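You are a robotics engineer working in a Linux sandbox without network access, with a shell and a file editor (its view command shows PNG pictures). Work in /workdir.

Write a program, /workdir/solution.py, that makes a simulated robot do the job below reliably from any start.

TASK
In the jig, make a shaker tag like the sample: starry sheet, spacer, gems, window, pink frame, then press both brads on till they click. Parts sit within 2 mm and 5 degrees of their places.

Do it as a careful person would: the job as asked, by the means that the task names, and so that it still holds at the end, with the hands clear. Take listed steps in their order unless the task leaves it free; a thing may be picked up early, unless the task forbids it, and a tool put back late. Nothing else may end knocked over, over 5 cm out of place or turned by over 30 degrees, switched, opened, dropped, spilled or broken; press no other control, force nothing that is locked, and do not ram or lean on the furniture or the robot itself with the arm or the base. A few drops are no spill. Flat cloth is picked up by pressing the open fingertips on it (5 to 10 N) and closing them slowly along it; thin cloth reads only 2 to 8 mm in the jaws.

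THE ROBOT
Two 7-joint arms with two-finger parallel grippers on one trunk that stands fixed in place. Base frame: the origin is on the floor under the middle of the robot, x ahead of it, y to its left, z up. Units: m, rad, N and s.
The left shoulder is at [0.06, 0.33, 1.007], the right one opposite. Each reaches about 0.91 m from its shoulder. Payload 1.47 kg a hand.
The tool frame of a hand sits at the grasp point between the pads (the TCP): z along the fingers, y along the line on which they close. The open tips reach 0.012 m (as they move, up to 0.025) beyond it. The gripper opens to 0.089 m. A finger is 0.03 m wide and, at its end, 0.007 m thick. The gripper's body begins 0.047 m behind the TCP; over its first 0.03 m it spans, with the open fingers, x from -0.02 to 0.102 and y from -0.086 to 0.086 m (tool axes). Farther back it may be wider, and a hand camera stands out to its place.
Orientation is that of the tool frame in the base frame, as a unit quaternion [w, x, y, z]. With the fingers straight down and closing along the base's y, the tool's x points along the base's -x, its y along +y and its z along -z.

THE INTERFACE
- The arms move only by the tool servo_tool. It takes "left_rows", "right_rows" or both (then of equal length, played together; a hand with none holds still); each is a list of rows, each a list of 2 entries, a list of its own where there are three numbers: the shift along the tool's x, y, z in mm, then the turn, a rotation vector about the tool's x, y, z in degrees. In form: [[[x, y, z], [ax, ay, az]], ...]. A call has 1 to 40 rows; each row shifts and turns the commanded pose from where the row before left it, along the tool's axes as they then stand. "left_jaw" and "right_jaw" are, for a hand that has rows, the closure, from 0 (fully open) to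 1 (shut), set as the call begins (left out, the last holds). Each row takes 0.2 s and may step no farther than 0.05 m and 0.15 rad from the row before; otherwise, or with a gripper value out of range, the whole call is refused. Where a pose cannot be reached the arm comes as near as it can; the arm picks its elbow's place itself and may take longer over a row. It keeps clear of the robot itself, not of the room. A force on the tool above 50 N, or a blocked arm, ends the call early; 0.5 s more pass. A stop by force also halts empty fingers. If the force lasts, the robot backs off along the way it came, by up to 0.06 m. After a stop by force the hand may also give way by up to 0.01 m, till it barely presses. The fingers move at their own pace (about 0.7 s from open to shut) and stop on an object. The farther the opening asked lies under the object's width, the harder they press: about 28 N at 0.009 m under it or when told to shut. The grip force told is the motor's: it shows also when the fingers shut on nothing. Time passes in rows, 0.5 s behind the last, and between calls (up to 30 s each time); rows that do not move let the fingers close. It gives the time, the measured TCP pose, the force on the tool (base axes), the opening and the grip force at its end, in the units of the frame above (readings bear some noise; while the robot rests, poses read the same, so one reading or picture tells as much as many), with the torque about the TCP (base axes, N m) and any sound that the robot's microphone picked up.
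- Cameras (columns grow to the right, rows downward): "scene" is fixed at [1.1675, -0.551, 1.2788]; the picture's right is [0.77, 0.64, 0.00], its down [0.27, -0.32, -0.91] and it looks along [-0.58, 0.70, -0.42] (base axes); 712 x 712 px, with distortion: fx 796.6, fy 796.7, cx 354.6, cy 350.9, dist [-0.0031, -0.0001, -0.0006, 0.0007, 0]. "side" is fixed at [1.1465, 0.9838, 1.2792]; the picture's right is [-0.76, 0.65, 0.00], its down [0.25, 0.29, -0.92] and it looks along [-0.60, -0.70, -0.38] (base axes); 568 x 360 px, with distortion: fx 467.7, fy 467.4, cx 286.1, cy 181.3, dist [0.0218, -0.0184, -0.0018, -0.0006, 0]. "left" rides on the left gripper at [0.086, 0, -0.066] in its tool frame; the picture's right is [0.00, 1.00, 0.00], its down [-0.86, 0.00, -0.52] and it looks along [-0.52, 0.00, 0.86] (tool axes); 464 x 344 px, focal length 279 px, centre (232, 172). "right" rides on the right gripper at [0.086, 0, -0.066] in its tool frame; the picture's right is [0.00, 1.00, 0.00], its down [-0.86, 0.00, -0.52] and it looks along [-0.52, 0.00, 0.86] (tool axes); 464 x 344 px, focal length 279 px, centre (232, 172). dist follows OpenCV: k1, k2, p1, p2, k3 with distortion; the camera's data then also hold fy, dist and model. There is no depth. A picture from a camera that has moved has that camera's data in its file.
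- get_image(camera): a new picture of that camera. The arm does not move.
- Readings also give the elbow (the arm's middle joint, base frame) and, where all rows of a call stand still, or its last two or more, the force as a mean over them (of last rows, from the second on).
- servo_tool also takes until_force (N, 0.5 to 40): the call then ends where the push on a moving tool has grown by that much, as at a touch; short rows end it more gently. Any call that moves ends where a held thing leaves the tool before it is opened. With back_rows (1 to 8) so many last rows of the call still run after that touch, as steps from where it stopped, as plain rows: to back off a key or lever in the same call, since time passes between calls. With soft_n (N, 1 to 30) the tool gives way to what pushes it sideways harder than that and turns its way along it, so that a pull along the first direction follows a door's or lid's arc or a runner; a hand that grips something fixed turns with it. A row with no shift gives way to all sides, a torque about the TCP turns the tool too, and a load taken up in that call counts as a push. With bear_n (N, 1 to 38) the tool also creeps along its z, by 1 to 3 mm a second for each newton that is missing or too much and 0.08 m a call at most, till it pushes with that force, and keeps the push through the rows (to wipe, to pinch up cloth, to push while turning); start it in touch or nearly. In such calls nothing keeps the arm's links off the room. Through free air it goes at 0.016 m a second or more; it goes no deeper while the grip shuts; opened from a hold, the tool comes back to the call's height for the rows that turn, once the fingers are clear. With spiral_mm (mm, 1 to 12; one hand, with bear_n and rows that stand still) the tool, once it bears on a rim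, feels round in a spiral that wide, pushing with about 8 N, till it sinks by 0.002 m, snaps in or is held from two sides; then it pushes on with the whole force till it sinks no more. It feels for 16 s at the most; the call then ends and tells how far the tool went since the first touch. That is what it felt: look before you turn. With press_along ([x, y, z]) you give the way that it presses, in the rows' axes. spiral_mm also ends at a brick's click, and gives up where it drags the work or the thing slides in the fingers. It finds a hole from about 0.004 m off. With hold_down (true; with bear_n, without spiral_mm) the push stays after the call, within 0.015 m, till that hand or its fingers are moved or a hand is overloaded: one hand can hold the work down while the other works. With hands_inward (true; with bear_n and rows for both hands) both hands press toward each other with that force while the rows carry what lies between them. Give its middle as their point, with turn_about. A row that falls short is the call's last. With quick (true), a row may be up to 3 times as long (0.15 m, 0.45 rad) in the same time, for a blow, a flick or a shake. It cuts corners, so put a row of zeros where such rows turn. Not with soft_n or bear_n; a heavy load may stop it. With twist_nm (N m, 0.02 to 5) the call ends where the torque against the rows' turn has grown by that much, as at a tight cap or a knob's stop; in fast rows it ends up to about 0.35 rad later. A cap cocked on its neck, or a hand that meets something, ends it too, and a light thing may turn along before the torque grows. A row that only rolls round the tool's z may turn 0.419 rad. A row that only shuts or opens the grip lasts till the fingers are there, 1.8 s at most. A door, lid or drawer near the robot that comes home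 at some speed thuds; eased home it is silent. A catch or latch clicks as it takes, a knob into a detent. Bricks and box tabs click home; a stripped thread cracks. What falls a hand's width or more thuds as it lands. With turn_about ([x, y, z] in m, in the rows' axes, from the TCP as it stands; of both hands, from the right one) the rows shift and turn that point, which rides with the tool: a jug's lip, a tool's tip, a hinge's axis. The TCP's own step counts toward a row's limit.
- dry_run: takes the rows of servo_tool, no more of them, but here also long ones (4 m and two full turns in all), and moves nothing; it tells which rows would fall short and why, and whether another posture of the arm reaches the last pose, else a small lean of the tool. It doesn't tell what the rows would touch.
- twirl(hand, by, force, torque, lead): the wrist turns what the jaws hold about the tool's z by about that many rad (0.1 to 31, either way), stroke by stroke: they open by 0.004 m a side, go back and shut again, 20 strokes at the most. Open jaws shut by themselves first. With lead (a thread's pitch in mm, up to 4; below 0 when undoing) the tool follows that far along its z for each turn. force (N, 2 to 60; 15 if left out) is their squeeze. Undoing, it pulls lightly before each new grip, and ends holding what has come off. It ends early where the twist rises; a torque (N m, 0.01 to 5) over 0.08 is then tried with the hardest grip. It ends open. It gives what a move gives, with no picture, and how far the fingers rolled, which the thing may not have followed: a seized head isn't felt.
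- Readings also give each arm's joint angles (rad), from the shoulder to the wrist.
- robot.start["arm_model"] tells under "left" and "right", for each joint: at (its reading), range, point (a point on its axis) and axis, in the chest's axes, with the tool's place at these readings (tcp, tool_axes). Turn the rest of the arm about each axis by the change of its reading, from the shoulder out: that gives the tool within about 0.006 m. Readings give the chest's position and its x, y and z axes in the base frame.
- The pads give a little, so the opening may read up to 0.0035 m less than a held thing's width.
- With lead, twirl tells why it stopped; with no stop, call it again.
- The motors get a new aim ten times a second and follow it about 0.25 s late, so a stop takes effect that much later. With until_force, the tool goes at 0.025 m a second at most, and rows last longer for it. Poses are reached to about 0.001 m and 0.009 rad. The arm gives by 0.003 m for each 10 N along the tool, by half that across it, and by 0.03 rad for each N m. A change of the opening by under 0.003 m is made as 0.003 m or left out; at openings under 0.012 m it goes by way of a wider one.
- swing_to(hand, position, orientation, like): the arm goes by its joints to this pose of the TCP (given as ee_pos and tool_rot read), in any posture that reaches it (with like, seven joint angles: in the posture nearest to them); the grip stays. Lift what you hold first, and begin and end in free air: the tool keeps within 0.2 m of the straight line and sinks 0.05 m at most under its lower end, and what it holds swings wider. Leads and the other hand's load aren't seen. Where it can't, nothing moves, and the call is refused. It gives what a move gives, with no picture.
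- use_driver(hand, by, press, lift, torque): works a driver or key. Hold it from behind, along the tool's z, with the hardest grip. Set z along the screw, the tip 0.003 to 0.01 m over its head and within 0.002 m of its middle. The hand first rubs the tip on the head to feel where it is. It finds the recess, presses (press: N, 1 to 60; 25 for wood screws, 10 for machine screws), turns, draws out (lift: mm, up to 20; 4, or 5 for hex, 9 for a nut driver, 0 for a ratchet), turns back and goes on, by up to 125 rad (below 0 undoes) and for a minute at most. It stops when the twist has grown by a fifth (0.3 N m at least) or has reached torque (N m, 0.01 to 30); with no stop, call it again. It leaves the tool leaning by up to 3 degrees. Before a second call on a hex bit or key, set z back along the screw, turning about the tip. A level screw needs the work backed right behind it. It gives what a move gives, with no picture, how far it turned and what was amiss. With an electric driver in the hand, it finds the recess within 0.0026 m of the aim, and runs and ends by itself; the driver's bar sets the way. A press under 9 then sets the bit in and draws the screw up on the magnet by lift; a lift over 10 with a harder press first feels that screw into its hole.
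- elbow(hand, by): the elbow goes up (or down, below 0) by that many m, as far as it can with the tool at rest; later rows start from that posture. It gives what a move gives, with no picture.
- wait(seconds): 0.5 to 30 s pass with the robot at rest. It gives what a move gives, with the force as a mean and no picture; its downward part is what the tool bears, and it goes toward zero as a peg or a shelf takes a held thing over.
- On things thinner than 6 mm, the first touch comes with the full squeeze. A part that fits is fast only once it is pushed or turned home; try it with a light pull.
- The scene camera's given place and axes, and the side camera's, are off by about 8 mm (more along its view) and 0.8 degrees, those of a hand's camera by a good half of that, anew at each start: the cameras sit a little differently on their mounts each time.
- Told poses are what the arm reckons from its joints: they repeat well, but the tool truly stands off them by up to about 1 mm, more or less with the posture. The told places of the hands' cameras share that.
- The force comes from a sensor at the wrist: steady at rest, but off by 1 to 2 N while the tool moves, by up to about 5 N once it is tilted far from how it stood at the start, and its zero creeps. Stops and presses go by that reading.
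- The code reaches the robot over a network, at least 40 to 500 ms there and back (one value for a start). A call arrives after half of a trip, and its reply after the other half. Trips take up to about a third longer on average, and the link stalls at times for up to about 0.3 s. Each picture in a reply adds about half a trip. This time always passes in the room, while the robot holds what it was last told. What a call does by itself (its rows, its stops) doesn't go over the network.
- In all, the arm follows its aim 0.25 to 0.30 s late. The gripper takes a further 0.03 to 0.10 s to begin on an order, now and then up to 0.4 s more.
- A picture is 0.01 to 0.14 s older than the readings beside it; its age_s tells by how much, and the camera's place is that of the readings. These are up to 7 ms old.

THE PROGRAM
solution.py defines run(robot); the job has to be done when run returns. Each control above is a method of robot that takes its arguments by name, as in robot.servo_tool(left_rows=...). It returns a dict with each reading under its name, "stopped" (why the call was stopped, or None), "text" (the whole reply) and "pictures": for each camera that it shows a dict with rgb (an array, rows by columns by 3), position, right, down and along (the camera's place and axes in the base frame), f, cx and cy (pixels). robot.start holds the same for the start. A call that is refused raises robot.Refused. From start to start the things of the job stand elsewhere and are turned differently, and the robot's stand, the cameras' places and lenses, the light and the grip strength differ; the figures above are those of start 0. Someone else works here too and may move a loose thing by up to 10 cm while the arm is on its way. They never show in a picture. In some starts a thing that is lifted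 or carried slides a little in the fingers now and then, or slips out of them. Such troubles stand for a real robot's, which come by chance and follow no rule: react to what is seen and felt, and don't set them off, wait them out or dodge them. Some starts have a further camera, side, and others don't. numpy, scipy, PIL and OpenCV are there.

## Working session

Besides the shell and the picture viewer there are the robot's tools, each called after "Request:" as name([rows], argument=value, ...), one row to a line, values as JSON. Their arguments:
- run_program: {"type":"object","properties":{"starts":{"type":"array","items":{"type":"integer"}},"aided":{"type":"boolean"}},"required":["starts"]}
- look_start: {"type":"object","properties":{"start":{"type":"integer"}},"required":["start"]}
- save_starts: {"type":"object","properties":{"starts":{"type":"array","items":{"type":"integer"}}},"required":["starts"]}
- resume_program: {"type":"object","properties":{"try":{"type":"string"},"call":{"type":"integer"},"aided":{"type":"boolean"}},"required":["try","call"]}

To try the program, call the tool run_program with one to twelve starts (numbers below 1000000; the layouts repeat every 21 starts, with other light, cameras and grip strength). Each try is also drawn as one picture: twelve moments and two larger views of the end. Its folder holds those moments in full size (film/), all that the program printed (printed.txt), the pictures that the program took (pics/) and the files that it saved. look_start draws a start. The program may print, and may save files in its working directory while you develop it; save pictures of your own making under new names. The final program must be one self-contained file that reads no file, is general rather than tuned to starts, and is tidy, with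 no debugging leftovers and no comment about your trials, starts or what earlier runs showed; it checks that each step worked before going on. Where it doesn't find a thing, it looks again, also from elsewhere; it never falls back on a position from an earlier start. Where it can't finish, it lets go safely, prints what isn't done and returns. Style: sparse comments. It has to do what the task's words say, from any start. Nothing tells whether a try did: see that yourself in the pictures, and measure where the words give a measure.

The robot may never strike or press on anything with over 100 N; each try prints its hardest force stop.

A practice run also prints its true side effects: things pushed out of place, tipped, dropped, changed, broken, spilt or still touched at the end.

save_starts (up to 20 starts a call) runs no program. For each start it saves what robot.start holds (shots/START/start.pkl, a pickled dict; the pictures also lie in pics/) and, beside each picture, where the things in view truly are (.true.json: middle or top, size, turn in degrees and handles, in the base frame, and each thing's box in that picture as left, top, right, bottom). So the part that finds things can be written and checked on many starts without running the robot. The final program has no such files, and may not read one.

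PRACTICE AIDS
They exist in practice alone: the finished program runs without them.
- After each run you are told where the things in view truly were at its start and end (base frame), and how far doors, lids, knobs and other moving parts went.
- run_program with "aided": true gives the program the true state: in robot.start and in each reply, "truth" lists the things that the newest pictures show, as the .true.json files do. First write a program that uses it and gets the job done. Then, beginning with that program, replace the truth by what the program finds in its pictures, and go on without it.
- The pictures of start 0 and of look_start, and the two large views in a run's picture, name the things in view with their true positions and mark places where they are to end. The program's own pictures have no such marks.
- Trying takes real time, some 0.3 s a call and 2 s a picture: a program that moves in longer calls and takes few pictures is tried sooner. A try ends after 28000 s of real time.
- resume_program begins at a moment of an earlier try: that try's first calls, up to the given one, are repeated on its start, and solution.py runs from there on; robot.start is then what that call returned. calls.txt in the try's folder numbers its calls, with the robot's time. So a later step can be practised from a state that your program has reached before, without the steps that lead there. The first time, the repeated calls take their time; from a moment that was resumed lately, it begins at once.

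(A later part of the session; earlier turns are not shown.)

```bash
cd /workdir/dev && ls -la && wc -l p*.py && cat p1_head.py p2_vision.py
```

```text
total 37616
drwxr-xr-x 2 agent agent     4096 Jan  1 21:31 .
drwxr-xr-x 8 agent agent     4096 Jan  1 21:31 ..
-rw-r--r-- 1 agent agent     3093 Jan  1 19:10 base.py
-rwxr-xr-x 1 agent agent      301 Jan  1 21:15 build.sh
-rw-r--r-- 1 agent agent     2230 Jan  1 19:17 colstat.py
-rw-r--r-- 1 agent agent      740 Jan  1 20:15 exp.py
-rw-r--r-- 1 agent agent     2446 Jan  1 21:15 hook.py
-rw-r--r-- 1 agent agent     1952 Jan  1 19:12 layouts.py
-rwxr-xr-x 1 agent agent      344 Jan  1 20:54 lg.sh
-rw-r--r-- 1 agent agent 38314720 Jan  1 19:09 meas.pkl
-rw-r--r-- 1 agent agent     3872 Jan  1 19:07 measure.py
-rw-r--r-- 1 agent agent      742 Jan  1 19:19 offline.py
-rw-r--r-- 1 agent agent    16052 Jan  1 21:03 old_p2.txt
-rw-r--r-- 1 agent agent    22821 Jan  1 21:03 old_p4.txt
-rw-r--r-- 1 agent agent     2354 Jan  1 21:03 p1_head.py
-rw-r--r-- 1 agent agent    19841 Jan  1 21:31 p2_vision.py
-rw-r--r-- 1 agent agent     4306 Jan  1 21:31 p3_hand.py
-rw-r--r-- 1 agent agent    23985 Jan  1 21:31 p4_job.py
-rw-r--r-- 1 agent agent     2036 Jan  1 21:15 summ.py
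-rw-r--r-- 1 agent agent     1769 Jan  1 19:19 t1.py
-rw-r--r-- 1 agent agent      929 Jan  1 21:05 t10.py
-rw-r--r-- 1 agent agent     1366 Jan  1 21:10 t11.py
-rw-r--r-- 1 agent agent      721 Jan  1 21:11 t12.py
-rw-r--r-- 1 agent agent      171 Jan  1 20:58 t2.py
-rw-r--r-- 1 agent agent      830 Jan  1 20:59 t3.py
-rw-r--r-- 1 agent agent      852 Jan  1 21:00 t4.py
-rw-r--r-- 1 agent agent     1748 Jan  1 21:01 t5.py
-rw-r--r-- 1 agent agent     2478 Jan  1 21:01 t6.py
-rw-r--r-- 1 agent agent      821 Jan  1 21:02 t7.py
-rw-r--r-- 1 agent agent      395 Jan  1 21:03 t8.py
-rw-r--r-- 1 agent agent     1757 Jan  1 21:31 t9.py
-rw-r--r-- 1 agent agent      943 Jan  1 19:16 util.py
   80 p1_head.py
  401 p2_vision.py
   97 p3_hand.py
  488 p4_job.py
 1066 total
"""Assembles a shaker tag in its jig, guided by the two hand cameras.

Lengths are in mm and angles in degrees. Poses are 4x4 matrices in the base
frame. A flat part's frame lies on its top face, with x toward the pointed end.
"""
import collections
import copy
import itertools

import cv2
import numpy as np
from scipy.spatial.transform import Rotation

HALF_LENGTH, HALF_WIDTH, CHAMFER = 75.0, 28.0, 14.0
HOLE_X, HOLE_R, WELL_X, WELL_R = 61.0, 2.75, 34.0, 13.8
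OUTLINE = np.array([(-HALF_LENGTH, -HALF_WIDTH), (HALF_LENGTH - CHAMFER, -HALF_WIDTH),
                    (HALF_LENGTH, CHAMFER - HALF_WIDTH), (HALF_LENGTH, HALF_WIDTH - CHAMFER),
                    (HALF_LENGTH - CHAMFER, HALF_WIDTH), (-HALF_LENGTH, HALF_WIDTH)])
FULL_OPEN, FINGER_HALF_WIDTH = 89.0, 15.0
UP = np.array([0.0, 0.0, 1.0])


class Stuck(Exception):
    """The job cannot go on."""


class Slipped(Exception):
    """A part has left the fingers."""


# ---------------------------------------------------------------- poses

def frame(position=(0, 0, 0), rotation=np.eye(3)):
    pose = np.eye(4)
    pose[:3, :3], pose[:3, 3] = rotation, position
    return pose


def turned(axes, angles):
    return Rotation.from_euler(axes, angles, degrees=True).as_matrix()


def nudged(pose, change):
    """The pose shifted along and turned about its own axes."""
    return pose @ frame(change[:3], Rotation.from_rotvec(change[3:], degrees=True).as_matrix())


def shifted(pose, by):
    return frame(pose[:3, 3] + by, pose[:3, :3])


def carry(pose, points):
    return np.asarray(points, float) @ pose[:3, :3].T + pose[:3, 3]


def difference(a, b):
    """Shift and turn from pose a to pose b, in a's axes."""
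    step = np.linalg.inv(a) @ b
    return np.r_[step[:3, 3], Rotation.from_matrix(step[:3, :3]).as_rotvec(degrees=True)]


def heading(pose):
    return np.degrees(np.arctan2(pose[1, 0], pose[0, 0]))


def slope(pose):
    return np.degrees(np.arccos(np.clip(pose[2, 2], -1, 1)))


def attitude(yaw, lean):
    """Fingers down and leaning toward yaw, with the camera on that side."""
    return turned("ZYX", [yaw, -lean, 180])


def finger_length(opening):
    """How far the tips reach beyond the TCP; the fingers swing on links."""
    return np.sqrt(55.0 ** 2 - (opening / 2 - 9.0) ** 2) - 30.6


CAMERA_MOUNT = frame((86.5, 0, -66.6), turned("YZ", [-31.15, 90]))


# ---------------------------------------------------------------- the parts' shapes

def polygon_edge(corners, spacing=4.0):
    """Points along a counter-clockwise polygon, and their outward normals."""
    points, normals = [], []
    for a, b in zip(corners, np.roll(corners, -1, axis=0)):
        length = np.linalg.norm(b - a)
        along = np.linspace(2.5, length - 2.5, int(length / spacing))[:, None] / length
        points.append(a + along * (b - a))
        normals.append(np.tile([b[1] - a[1], a[0] - b[0]], (len(along), 1)) / length)
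    return np.vstack(points), np.vstack(normals)


def circle(count):
    angles = np.arange(count) * 2 * np.pi / count
    return np.c_[np.cos(angles), np.sin(angles)]


def inset(margin):
    cut = margin * np.tan(np.pi / 8)
    return OUTLINE + [(margin, margin), (-cut, margin), (-margin, cut),
                      (-margin, -cut), (-cut, -margin), (margin, -margin)]


class Shape:
    """Points on edges and the edges' directions there, with the inside on their left."""

    def edges(self, view, pose):
        """The points, and their outward normals in the picture."""
        way = view.pixels(carry(pose, self.points + 0.1 * self.tangents)) - view.pixels(carry(pose, self.points))
        return self.points, way[:, ::-1] * (-1, 1) / np.linalg.norm(way, axis=1)[:, None]


class Part:
    """A kind of part. Its colour is (log red/green, log blue/green) against white."""

    def __init__(self, name, colour, tolerance, thickness):
        self.name, self.colour, self.tolerance, self.thickness = name, colour, tolerance, thickness


class Layer(Part, Shape):
    width = 2 * HALF_WIDTH

    def __init__(self, *part, holes=False, wells=0.0, rim=0.0):
        super().__init__(*part)
        self.wells, self.rim = wells, rim
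        self.gape, self.pinch = self.width + 14, self.width - (3 if self.thickness < 3 else 9)
        edges = [polygon_edge(OUTLINE)]
        if rim:
            points, normals = polygon_edge(inset(rim))
            edges.append((points, -normals))
        rounds = [(x, HOLE_R, 8) for x in (-HOLE_X, HOLE_X) if holes]
        rounds += [(x, wells, 16) for x in (-WELL_X, 0, WELL_X) if wells]
        edges += [((x, 0) + radius * circle(count), -circle(count)) for x, radius, count in rounds]
        self.points, normals = (np.pad(np.vstack(rows), ((0, 0), (0, 1))) for rows in zip(*edges))
        self.tangents = np.cross(UP, normals)

    def stencil(self, yaw, cell):
        """Weights that sum to one on the part's face and to minus one beside it."""
        half = int(88 / cell)

        def filled(polygon):
            image = np.zeros((2 * half + 1,) * 2, np.uint8)
            corners = polygon @ turned("z", yaw)[:2, :2].T / cell + half
            return cv2.fillPoly(image, [np.round(16 * corners).astype(np.int32)], 255, cv2.LINE_AA, 4) / 255

        face, beside = filled(inset(1)), filled(inset(-7)) - filled(inset(-1))
        if self.rim:
            face, beside = face - filled(inset(self.rim)), beside + filled(inset(self.rim + 1)) - filled(inset(11))
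        if self.wells:
            wells = sum(filled((x, 0) + self.wells * circle(24)) for x in (-WELL_X, 0, WELL_X))
            face, beside = face - wells, beside + 3 * wells
        return (face / face.sum() - beside / beside.sum()).astype(np.float32)


class Round(Part):
    """A solid of revolution; its frame lies in the middle of its foot."""

    def __init__(self, name, colour, tolerance, profile):
        super().__init__(name, colour, tolerance, profile[-1][1])
        self.width, self.shoulder = 2 * profile[0][0], profile[1][1] * UP
        self.gape, self.pinch = self.width + 11, self.width - 10
        self.points = np.vstack([np.c_[radius * circle(48), np.full(48, z)] for radius, z in profile])

    def outline(self, view, pose):
        """Pixels on the outlines of the whole and of its head, and their outward normals."""
        pixels, normals = view.pixels(carry(pose, self.points)), circle(36)
        rims = [some[(some @ normals.T).argmax(axis=0)] for some in (pixels, pixels[48:])]
        return np.vstack(rims), np.vstack([normals, normals])


class Fingers(Shape):
    """The straight edges that the hand's camera sees of its wide open fingers."""

    def __init__(self):
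        lines = [((15, 6.0, -1.05), (15, 3.3, -1.05), 5), ((11, 0.72, 0.33), (-9, 0.72, 0.33), 10),
                 ((-16.17, 0.72, -6), (-16.17, 0.72, -20), 10), ((15, 7.47, -11), (15, 7.47, -2), 8)]
        points = np.vstack([np.linspace(*line) for line in lines]) + (0, FULL_OPEN / 2, finger_length(FULL_OPEN))
        tangents = np.vstack([np.tile(np.subtract(b, a) / np.linalg.norm(np.subtract(b, a)), (count, 1))
                              for a, b, count in lines])
        self.points = np.vstack([points, points * (1, -1, 1)])
        self.tangents = np.vstack([tangents, tangents * (-1, 1, -1)])


FINGERS = Fingers()
BACK = Layer("tag back", (0.17, -0.31), 0.12, 4.0)
STARRY = Layer("starry sheet", (-0.26, 0.46), 0.18, 2.0, holes=True)
SPACER = Layer("spacer", (0.0, 0.0), 0.08, 12.0, holes=True, wells=WELL_R)
WINDOW = Layer("window", (-0.26, 0.13), 0.11, 2.0, rim=5.0)
FRAME = Layer("pink frame", (0.42, 0.07), 0.14, 3.0, holes=True, wells=15.2)
GEM_PROFILE = [(9.8, 0), (9.8, 7), (5.5, 11)]
GEMS = [Round("red gem", (1.2, 0.1), 0.42, GEM_PROFILE), Round("gold gem", (0.3, -1.15), 0.36, GEM_PROFILE),
        Round("green gem", (-0.98, -0.54), 0.38, GEM_PROFILE)]
BRAD = Round("brad", (0.25, -1.15), 0.42, [(7.5, 0), (7.5, 8), (6.5, 9.8), (3.8, 11), (0.1, 11.5)])


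# ---------------------------------------------------------------- seeing

class View:
    """A picture of a hand camera, with the tool's pose at that moment."""

    def __init__(self, hand, picture):
        self.hand, self.focal = hand, picture["f"]
        self.centre = np.array([picture["cx"], picture["cy"]]) - 0.5
        axes = Rotation.from_matrix(np.transpose([picture[k] for k in ("right", "down", "along")]))
        self.tool = frame(1000 * np.array(picture["position"]), axes.as_matrix()) @ np.linalg.inv(CAMERA_MOUNT)
        self.rgb = cv2.GaussianBlur(np.asarray(picture["rgb"], np.float32), (0, 0), 0.7)
        self.size = np.array(self.rgb.shape[1::-1])
        self.light, self.logs = self.rgb[..., 1], np.log(self.rgb + 8)
        logs = np.log(cv2.GaussianBlur(self.rgb, (0, 0), 0.7) + 4)
        chroma = logs[..., [0, 2]] - logs[..., [1]]
        if hand.white is None:
            hand.white = np.median(chroma[self.light > np.median(self.light)], axis=0)
        self.chroma = chroma - hand.white
        self.hidden = np.zeros(self.light.shape, np.float32)
        self.cache = {}

    @property
    def camera(self):
        return self.tool @ self.hand.mount

    def pixels(self, points):
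        camera = self.camera
        local = (np.atleast_2d(points) - camera[:3, 3]) @ camera[:3, :3]
        return self.focal * local[:, :2] / np.maximum(local[:, 2:], 1) + self.centre

    def ray(self, pixel):
        return self.camera[:3, :3] @ np.r_[(np.asarray(pixel) - self.centre) / self.focal, 1]

    def point(self, pixel, height):
        origin, ray = self.camera[:3, 3], self.ray(pixel)
        return origin + ray * (height - origin[2]) / min(ray[2], -0.2)

    def hide(self, points):
        """Leaves out of account what lies behind the hull of these points."""
        hull = cv2.convexHull(np.round(self.pixels(points)).astype(np.int32))
        cv2.polylines(cv2.fillConvexPoly(self.hidden, hull, 1), [hull], True, 1, 9)

    def shows(self, pixels, margin=3):
        inside = ((pixels > margin) & (pixels < self.size - 1 - margin)).all(axis=1)
        return inside & (sample(self.hidden, pixels[None])[0] == 0)

    def scale(self, point):
        """Pixels per mm at this point."""
        return self.focal / max((point - self.camera[:3, 3]) @ self.camera[:3, 2], 20)

    def likeness(self, part):
        """From 0 to 1, how much each pixel has the part's colour."""
        if part not in self.cache:
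            chroma = self.chroma
            if isinstance(part, Round):
                excess = np.linalg.norm(chroma, axis=2, keepdims=True) / np.linalg.norm(part.colour)
                chroma = chroma / np.maximum(excess, 1)
            like = np.exp(-((chroma - part.colour) ** 2).sum(axis=2) / (2 * part.tolerance ** 2))
            if part is SPACER:
                brightest = cv2.blur(cv2.dilate(self.light, np.ones((21, 21))), (11, 11))
                like *= np.minimum(self.light / (0.9 * brightest + 1), 1) ** 3 * np.clip(self.light / 30 - 1, 0, 1)
            self.cache[part] = like.astype(np.float32)
        return self.cache[part]


def sample(image, pixels):
    pixels = np.asarray(pixels, np.float32)
    return cv2.remap(image, pixels[..., 0], pixels[..., 1], cv2.INTER_LINEAR)


def match_edges(view, part, pose, reach):
    """Finds the part's edges within reach (pixels) of where the pose puts them.

    Far searches go by colour, near ones by contrast, which is more exact.
    """
    points, normals = part.edges(view, pose)
    pixels = view.pixels(carry(pose, points))
    steps = np.arange(-reach - 1, reach + 1.1, 0.25)
    lines = pixels[:, None] + steps[:, None] * normals[:, None]
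    like = view.likeness(part)
    if reach > 2:
        profile = sample(like, lines)
        strength = (profile[:, :-8] - profile[:, 8:]) * (1 - 0.4 * (steps[4:-4] / reach) ** 2)
        steps, least = steps[4:-4], 0.12
    else:
        profile = sample(view.rgb, lines)
        strength = np.linalg.norm(profile[:, :-4] - profile[:, 4:], axis=2)
        steps, least = steps[2:-2], 3.0
    rows, best = np.arange(len(points)), strength.argmax(axis=1)
    inner = np.clip(best, 1, len(steps) - 2)
    before, peak, after = (strength[rows, inner + k] for k in (-1, 0, 1))
    offsets = steps[inner] + 0.125 * np.clip((before - after) / np.minimum(before - 2 * peak + after, -1e-6), -1, 1)
    found = pixels + offsets[:, None] * normals
    inside = sample(like, found[:, None] - np.array([[1.5], [2.5], [3.5]]) * normals[:, None]).max(axis=1)
    good = (best == inner) & (peak > least) & (inside > 0.25) & view.shows(found)
    return points[good], found[good], normals[good]


def misfit(view, pose, matches):
    points, found, normals = matches
    return ((view.pixels(carry(pose, points)) - found) * normals).sum(axis=1)


def solve(residuals, guess, spread, noise):
    """Robust least squares, with a prior of the given spread around zero."""
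    guess, prior = np.array(guess, float), 1 / np.square(spread)
    for _ in range(4):
        errors = residuals(guess)
        slopes = np.array([residuals(guess + 0.01 * unit) - errors for unit in np.eye(len(guess))]) / 0.01
        weighted = slopes / (noise ** 2 + errors ** 2)
        guess -= np.linalg.solve(weighted @ slopes.T + np.diag(prior), weighted @ errors + prior * guess)
    return guess


def fit(view, part, guess, spread, reach=5.0):
    """Refines a pose that is good to about reach (mm); also gives the share of edges that fit."""
    change = np.zeros(6)
    widest = max(reach * view.scale(guess[:3, 3]), 4)
    for window in (widest, widest, max(widest / 2, 3), 3, 1.5, 1.5):
        matches = match_edges(view, part, nudged(guess, change), window)
        if len(matches[0]) < 8:
            return guess, 0.0
        change = solve(lambda c: misfit(view, nudged(guess, c), matches), change, spread, window / 4)
    pose = nudged(guess, change)
    return pose, (abs(misfit(view, pose, matches)) < 0.8).sum() / len(part.edges(view, pose)[0])


def best_fit(view, part, guesses, spread, reach=5.0):
    return max((fit(view, part, guess, spread, reach) for guess in guesses), key=lambda result: result[1])


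def find_layer(view, part, height, cell=2.0):
    """Searches the whole picture for a layer that lies about level at this height."""
    corners = np.array([view.point(corner * view.size, height)[:2] for corner in np.ndindex(2, 2)])
    below = view.point(view.centre, height)[:2]
    low, high = np.maximum(corners.min(axis=0), below - 300), np.minimum(corners.max(axis=0), below + 300)
    grid = np.dstack(np.meshgrid(*(np.arange(a - 20, b + 20, cell) for a, b in zip(low, high))))
    pixels = view.pixels(np.c_[grid.reshape(-1, 2), np.full(grid.size // 2, height)]).reshape(grid.shape)
    top = sample(view.likeness(part), pixels)
    peaks = []
    for yaw in range(0, 360, 5):
        _, score, _, (column, row) = cv2.minMaxLoc(
            cv2.filter2D(top, -1, part.stencil(yaw, cell), borderType=cv2.BORDER_CONSTANT))
        peaks.append((score, yaw, *grid[row, column]))
    score, yaw, x, y = max(peaks)
    if score < 0.2:
        return None, 0.0
    guesses = [frame((x, y, height), turned("z", yaw + flip)) for flip in (0, 180)]
    return best_fit(view, part, guesses, (10, 10, 8, 3, 3, 10))


def centroid(contour):
    moments = cv2.moments(contour)
    return np.array([moments["m10"], moments["m01"]]) / max(moments["m00"], 1e-6)


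def pinpoint(view, part, guess, reach):
    """Slides a round part's outline, by up to reach (mm), to where the contrast across it is best."""
    outline, normals = part.outline(view, guess)
    tangents = normals[:, ::-1] * (-1, 1)
    shift = np.zeros(2)
    for step, count in ((1.0, int(reach * view.scale(guess[:3, 3])) + 1), (0.2, 5)):
        shifts = shift + step * (np.array(list(np.ndindex(2 * count + 1, 2 * count + 1))) - count)
        pixels = outline + shifts[:, None]
        across, along = (np.linalg.norm(sample(view.logs, pixels + way) - sample(view.logs, pixels - way), axis=2)
                         for way in (normals, tangents))
        scores = (np.sqrt(across) - np.sqrt(along)).mean(axis=1)
        shift = shifts[scores.argmax()]
    head = guess[:3, 3] + part.shoulder
    return shifted(guess, view.point(view.pixels(head)[0] + shift, head[2]) - head), scores.max()


def looks_like(view, part, pose):
    """Whether the outline is filled with the part's colour, or a glint, and stands out by it."""
    outline, _ = part.outline(view, pose)
    middle = outline.mean(axis=0)
    rings = middle + np.array([0.2, 0.4, 0.6, 0.8, 1.35, 1.5])[:, None, None] * (outline - middle)
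    like, light = sample(view.likeness(part), rings), sample(view.light, rings)
    filled = (like[:4] > 0.3) | (light[:4] > 1.15 * np.median(light[4:]))
    return view.shows(outline, 0).all() and filled.mean() > 0.7 and like[2:4].mean() > like[4:].mean() + 0.2


def find_rounds(view, part, height, near=None):
    """All gems or brads of a kind that stand at about this height, the clearest first."""
    mask = cv2.morphologyEx((view.likeness(part) > 0.3).astype(np.uint8), cv2.MORPH_CLOSE, np.ones((3, 3)))
    guesses = [] if near is None else [near]
    for contour in cv2.findContours(mask, cv2.RETR_EXTERNAL, cv2.CHAIN_APPROX_SIMPLE)[0]:
        hull = cv2.convexHull(contour)
        area = cv2.contourArea(hull) + cv2.arcLength(hull, True) / 2
        guess = frame(view.point(centroid(hull), height + 6) - 6 * UP)
        if area > 30 and 0.3 < area / (np.pi * (view.scale(guess[:3, 3]) * part.width / 2) ** 2) < 2.4:
            guesses.append(guess)
    rival = {GEMS[1]: BRAD, BRAD: GEMS[1]}.get(part)
    found = []
    for guess in guesses:
        pose, score = pinpoint(view, part, guess, 4)
        lead = score - pinpoint(view, rival, guess, 4)[1] if rival else 0
        if score > 0.22 and looks_like(view, part, pose) and lead > -0.1:
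            found.append((pose, score + 2 * lead))
    return sorted(found, key=lambda result: -result[1])


def triangulate(sightings):
    """Where the lines of sight to a round part meet, and by how much they miss."""
    rows, sides = [], []
    for view, pose in sightings:
        origin = view.camera[:3, 3] - 7 * UP
        ray = pose[:3, 3] - origin
        rows.append(np.eye(3) - np.outer(ray, ray) / (ray @ ray))
        sides.append(rows[-1] @ origin)
    point, miss = np.linalg.lstsq(np.vstack(rows), np.hstack(sides), rcond=None)[:2]
    return point, np.sqrt(miss.sum())


def calibrate(hand, sightings):
    """Fits the camera's mount and the level tag back's pose to pictures from several sides.

    The fingertips, which stay dark in all pictures, give the camera's offset.
    Also gives the share of their edges that fit.
    """
    blend = copy.copy(sightings[0][0])
    blend.rgb = np.max([view.rgb for view, _ in sightings], axis=0)
    blend.cache = {FINGERS: np.clip(2 - 2.5 * blend.rgb[..., 1] / np.median(blend.rgb[..., 1]), 0, 1)}
    fingers, support = fit(blend, FINGERS, blend.tool, (8, 8, 8, 0.5, 0.5, 0.5), 9)
    matches = match_edges(blend, FINGERS, fingers, 1.5)
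    seen = [np.linalg.inv(view.camera) @ pose for view, pose in sightings]
    guess = frame(sightings[0][1][:3, 3], turned("z", heading(sightings[0][1])))

    def residuals(change):
        hand.mount = nudged(CAMERA_MOUNT, change[:6])
        errors = [difference(nudged(guess, change[6:]), view.camera @ pose) / (0.7, 0.7, 0.7, 0.35, 0.35, 0.2)
                  for (view, _), pose in zip(sightings, seen)]
        return np.concatenate(errors + [misfit(blend, blend.tool, matches) / 0.5])

    change = np.zeros(12)
    for noise in (30, 5, 1.5):
        change = solve(residuals, change, (8, 8, 8, 0.7, 0.7, 0.7, 50, 50, 50, 0.01, 0.01, 9), noise)
    residuals(change)
    return nudged(guess, change[6:]), support


def find_sample(view, lowest):
    """A pink face with three wells in a row, at any tilt and above the given height."""
    mask = (view.likeness(FRAME) > 0.3).astype(np.uint8)
    contours, nesting = cv2.findContours(mask, cv2.RETR_CCOMP, cv2.CHAIN_APPROX_NONE)
    holes = {}
    for index, contour in enumerate(contours):
        if nesting[0, index, 3] >= 0 and cv2.contourArea(contour) > 60:
            holes.setdefault(nesting[0, index, 3], []).append(contour)
    guesses = []
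    for group in holes.values():
        for pair in itertools.permutations(sorted(group, key=cv2.contourArea)[-4:], 2):
            rays = [view.ray(centroid(hole)) for hole in pair]
            widths = [max(cv2.minAreaRect(hole)[1]) for hole in pair]
            depth = 2 * FRAME.wells * view.focal / np.mean(widths)
            if not 1.5 < depth * np.linalg.norm(rays[0] - rays[1]) / WELL_X < 2.4:
                continue
            ahead = (rays[0] - rays[1]) / np.linalg.norm(rays[0] - rays[1])
            side = np.cross(ahead, rays[0]) / np.linalg.norm(np.cross(ahead, rays[0]))
            guesses.append(frame(view.camera[:3, 3] + depth * np.mean(rays, axis=0),
                                 np.c_[ahead, side, np.cross(ahead, side)]))
    found = []
    for pose in guesses:
        for reach in (7, 3):
            pose, support = fit(view, FRAME, pose, (10, 10, 20, 15, 15, 10), reach)
        corners = view.pixels(carry(pose, [(x, y, 0) for x in (-70, 70) for y in (-23, 23)]))
        square, pointed = sample(view.likeness(FRAME), corners.reshape(2, 2, 2)).mean(axis=1)
        if support > 0.5 and square > pointed + 0.15 and pose[2, 3] > lowest:
            found.append((pose, support))
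    return max(found, key=lambda result: result[1], default=(None, 0))[0]


def gem_evidence(view, pose):
    """For each well of the sample, from the pointed end on, how much it shows of each gem's colour."""
    disc = np.vstack([radius * circle(4 * radius) for radius in range(1, 10)])
    hues = np.array([gem.colour for gem in GEMS])
    hues /= np.linalg.norm(hues, axis=1)[:, None]
    rows = []
    for x in (WELL_X, 0, -WELL_X):
        chroma = sample(view.chroma, view.pixels(carry(pose, np.c_[disc + (x, 0), np.full(len(disc), -5)]))[None])[0]
        strength = np.linalg.norm(chroma, axis=1)[:, None]
        rows.append((np.minimum(strength, 0.4) * np.exp(8 * (chroma @ hues.T / (strength + 1e-6) - 1))).mean(axis=0))
    return np.array(rows)
```

```bash
cd /workdir/dev && cat p3_hand.py && cat build.sh hook.py lg.sh summ.py t2.py
```

```text
# ---------------------------------------------------------------- arms

STILL = [[0, 0, 0], [0, 0, 0]]


class Hand:
    def __init__(self, robot, side):
        self.robot, self.side = robot, side
        self.outward = 1 if side == "left" else -1
        joints = 1000 * np.array(robot.start["arm_model"][side]["point"])
        self.shoulder = joints[0] + 1000 * np.array(robot.start["chest position"])
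        self.span = np.linalg.norm(joints[3] - joints[0]) + np.linalg.norm(joints[4] - joints[3])
        self.mount, self.white = CAMERA_MOUNT, None
        self.back = None
        self.bias = np.zeros(3)
        self.clicks = 0
        self.read(robot.start)

    def read(self, reply):
        w, x, y, z = reply[self.side + "_tool_rot"]
        self.at = frame(1000 * np.array(reply[self.side + "_ee_pos"]) + self.bias,
                        Rotation.from_quat([x, y, z, w]).as_matrix())
        self.opening = 1000 * reply[self.side + "_opening"]
        self.squeeze = reply[self.side + "_grip_force"]
        return self.listen(reply)

    def listen(self, reply):
        self.clicks += any(sound in line for line in reply["text"].splitlines() if line.startswith("heard")
                           for sound in ("snap", "click"))
        return reply

    def bearing(self, point):
        return np.degrees(np.arctan2(point[1] - self.shoulder[1], point[0] - self.shoulder[0]))

    def slack(self, pose):
        """How much the arm falls short of being stretched at this pose of the tool."""
        axis = pose[:3, 2]
        to_flange = pose[:3, 3] - 247 * axis - self.shoulder
        along = to_flange @ axis
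        across = np.linalg.norm(to_flange - along * axis) - 76
        return self.span - np.hypot(along, across)

    def reaches(self, pose):
        return self.slack(pose) > 14

    def servo(self, rows, opening=None, **options):
        options[self.side + "_rows"] = rows
        if opening is not None:
            options[self.side + "_jaw"] = float(np.clip(1 - opening / FULL_OPEN, 0, 1))
        return self.read(self.robot.servo_tool(**options))

    def move(self, goal, opening=None, step=30.0, **options):
        """Goes straight to the goal; tells whether it got there without a stop."""
        start, way = self.at, goal[:3, 3] - self.at[:3, 3]
        turn = difference(start, goal)[3:]
        count = int(np.clip(np.ceil(max(np.linalg.norm(way) / step, np.linalg.norm(turn) / 7)), 1, 40))
        rows = [[(nudged(start, np.r_[0, 0, 0, turn * k / count])[:3, :3].T @ way / count).tolist(),
                 (turn / count).tolist()] for k in range(count)]
        reply = self.servo(rows, opening, **options)
        return not reply["stopped"] and "out of reach" not in reply["text"]

    def rise(self, by, **options):
        return self.move(shifted(self.at, by * UP), **options)

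    def grip(self, opening):
        self.servo([STILL] * 2, opening)

    def bear(self, force):
        """Pushes straight down, giving way sideways."""
        self.servo([STILL] * 10, bear_n=force, soft_n=2, press_along=(-self.at[2, :3]).tolist())

    def holds(self, part):
        return abs(self.opening - part.width + 0.5) < 1.7 and self.squeeze > 5

    def swing(self, goal):
        x, y, z, w = Rotation.from_matrix(goal[:3, :3]).as_quat()
        elbow_up = [-self.outward * np.radians(self.bearing(goal[:3, 3])), 0.4, 0, 1.5, 0, 0.8, 0]
        try:
            self.read(self.robot.swing_to(hand=self.side, position=((goal[:3, 3] - self.bias) / 1000).tolist(),
                                          orientation=[w, x, y, z], like=elbow_up))
        except self.robot.Refused:
            return False
        return np.linalg.norm(self.at[:3, 3] - goal[:3, 3]) < 10

    def look(self):
        self.read(self.robot.wait(seconds=0.5))
        view = View(self, self.listen(self.robot.get_image(camera=self.side))["pictures"][self.side])
        self.bias = self.bias + view.tool[:3, 3] - self.at[:3, 3]
        self.at = view.tool
        return view

    def viewpoint(self, point, distance, yaw, lean=31.0):
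        """The tool pose that has the point in the middle of the picture."""
        camera = frame(rotation=attitude(yaw, lean)) @ self.mount
        return frame(point - distance * camera[:3, 2] - camera[:3, 3], attitude(yaw, lean))
#!/bin/bash
cd /workdir
if [ "$1" = final ]; then cat dev/p1_head.py dev/p2_vision.py dev/p3_hand.py dev/p4_job.py | grep -v '# dbg$' > solution.py
else cat dev/p1_head.py dev/p2_vision.py dev/p3_hand.py dev/p4_job.py dev/hook.py > solution.py; fi
python -m py_compile solution.py; rm -rf __pycache__


import pickle as _pk, time as _tm
class _Spy:
    def __init__(s, robot):
        s._r, s.start, s.Refused = robot, robot.start, robot.Refused
        s.f = open('log.txt', 'w'); s.n = 0; s.pics = []
    def __getattr__(s, name):
        def call(**kw):
            s.n += 1
            try:
                r = getattr(s._r, name)(**kw)
            except s.Refused as e:
                print(s.n, name, 'REFUSED', e, file=s.f, flush=True); raise
            if name == 'get_image':
                p = dict(r['pictures'][kw['camera']]); p.update(side=kw['camera'], truth=r.get('truth'), opening=s.last[kw['camera'] + '_opening'] if kw['camera'] in ('left', 'right') else 0)
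                _pk.dump(p, open(f'v{s.n:03d}.pkl', 'wb'))
                print(s.n, 'IMG', kw['camera'], *[l for l in r['text'].split('\n') if l.startswith('heard')], file=s.f, flush=True)
                return r
            s.last = r
            if name in ('dry_run',): return r
            side = kw.get('hand') or ('left' if 'left_rows' in kw else 'right' if 'right_rows' in kw else None)
            extra = [l[:170].replace('the force on the tool changed by as much as was asked; the commanded pose now lies on the row', 'FORCE|').split('|')[0] for l in r['text'].split('\n') if not l.startswith(('left_', 'right_', 'chest', 'time_s', 'head')) and 'joints allow' not in l]
            if side or extra:
                side = side or 'left'
                o = {k: v for k, v in kw.items() if not k.endswith('_rows') and k not in ('hand', 'position', 'orientation', 'like')}
                o = {k.replace(side + '_', ''): (round(v, 2) if isinstance(v, float) else v) for k, v in o.items()}
                print(s.n, name[:5], side[0], 't%.0f' % r['time_s'], ' '.join('%.1f' % (1000 * v) for v in r[side + '_ee_pos']), 'F', r[side + '_contact_force'], 'o%.1f' % (1000 * r[side + '_opening']), 'g%.0f' % r[side + '_grip_force'], 'q', ' '.join('%.1f' % v for v in r[side + '_joint angles']), o or '', *extra, file=s.f, flush=True)
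            return r
        return call
_run = run
def run(robot):
    global print
    spy = _Spy(robot)
    import builtins
    def print(*a, **k):
        if 'file' in k: return builtins.print(*a, **k)
        builtins.print('   >>', *a, file=spy.f, flush=True)
        if a and str(a[0]).startswith(('Done', 'Not done')): builtins.print(*a)
    np.set_printoptions(precision=2, suppress=True, linewidth=200)
    _run(spy)
#!/bin/bash
# lg.sh run from to : condensed log between call numbers
awk -v a=${2:-0} -v b=${3:-99999} '{ if ($1 ~ /^[0-9]+$/) n=$1; if (n>=a && n<=b) print }' /workdir/runs/$1/log.txt | sed -E 's/np\.float64//g; s/array//g; s/ q [-0-9. ]+/ /; s/head pan[^]]*]//; s/ +/ /g; s/stopped in row/row/; s/\((left|right) hand\)//' | cut -c1-${W:-170}
import sys, re, glob
import numpy as np
def nums(s): return [float(x) for x in re.findall(r'-?\d+\.?\d*(?:e-?\d+)?', s.replace('float64', ''))]
f1 = lambda v: ' '.join('%.1f' % x for x in v)
for d in sorted(glob.glob(f'/workdir/runs/{sys.argv[1]}*')):
    if len(sys.argv) > 2 and d.split('start')[-1] not in sys.argv[2:]: continue
    print('==', d.split('/')[-1]); line = ''; n = 0; first = True
    for l in open(d + '/log.txt'):
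        if l[0].isdigit():
            n = int(l.split()[0])
            if 'heard' in l: line += ' [%s@%d]' % (re.search(r'heard: (\w+)', l).group(1), n)
            for k in ('out of reach', 'blocked', 'REFUSED', 'left the', 'slipped'):
                if k in l: line += f' [{k}@{n}]'
            continue
        l = l.strip()[3:]
        w = l.split()
        if not w: continue
        if w[0] in ('PUT', 'PRESS'):
            print(line); first = True
            line = f'{n} ' + (l[4:10] + ' ' + l.split('[')[0].split()[-1][0] + ' L' + w[-1] if w[0] == 'PUT' else l)
        elif w[0] == 'cal': line += ' cal' + w[1][0] + ' ' + f1(nums(l)[6:9] + nums(l)[11:12]) + ' e%.2f' % nums(l)[-1]
        elif w[0] == 'sample': line += ' S'
        elif w[0] == 'floor': line += ' fl' + w[1][0] + w[2]
        elif w[0] == 'hold':
            v = nums(l)
            if max(map(abs, v[:3])) > 0.8 or max(map(abs, v[3:6])) > 1.5 or v[6] < 0.3: line += f' h{n}(' + f1(v[:3] + (v[3:6] if max(map(abs, v[3:6])) > 0.9 else [])) + ' s%.2f)' % v[6]
            first = False
        elif w[0] == 'register': v = nums(l); line += ' g(' + f1(v[:3] + v[5:6]) + ' s%.2f)' % v[6]
        elif w[0] == 'depth': line += ' d' + w[-1]
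        elif w[0] == 'down': line += ' dn(' + f1(nums(l)[:3]) + ')'
        elif w[0] == 'RESULT': v = nums(l); line += ' R(' + f1(v[:3]) + ' s%.2f)' % v[6]
        elif w[0] == 'touch': line += ' t%.1f' % float(w[1])
        elif w[0] == 'bear': line += f' b{w[1]}:%.1f' % nums(l)[3]
        elif w[0].isupper() or w[0] in ('Done:', 'Not'): line += f' !{n} ' + l[:50]
    print(line)
from offline import *
run='015_start8'
ns=[int(a) for a in sys.argv[2:]]
ims=[load(f'/workdir/runs/{sys.argv[1]}/v{n:03d}.pkl')['rgb'] for n in ns]
sheet(ims,3,labels=ns)
```

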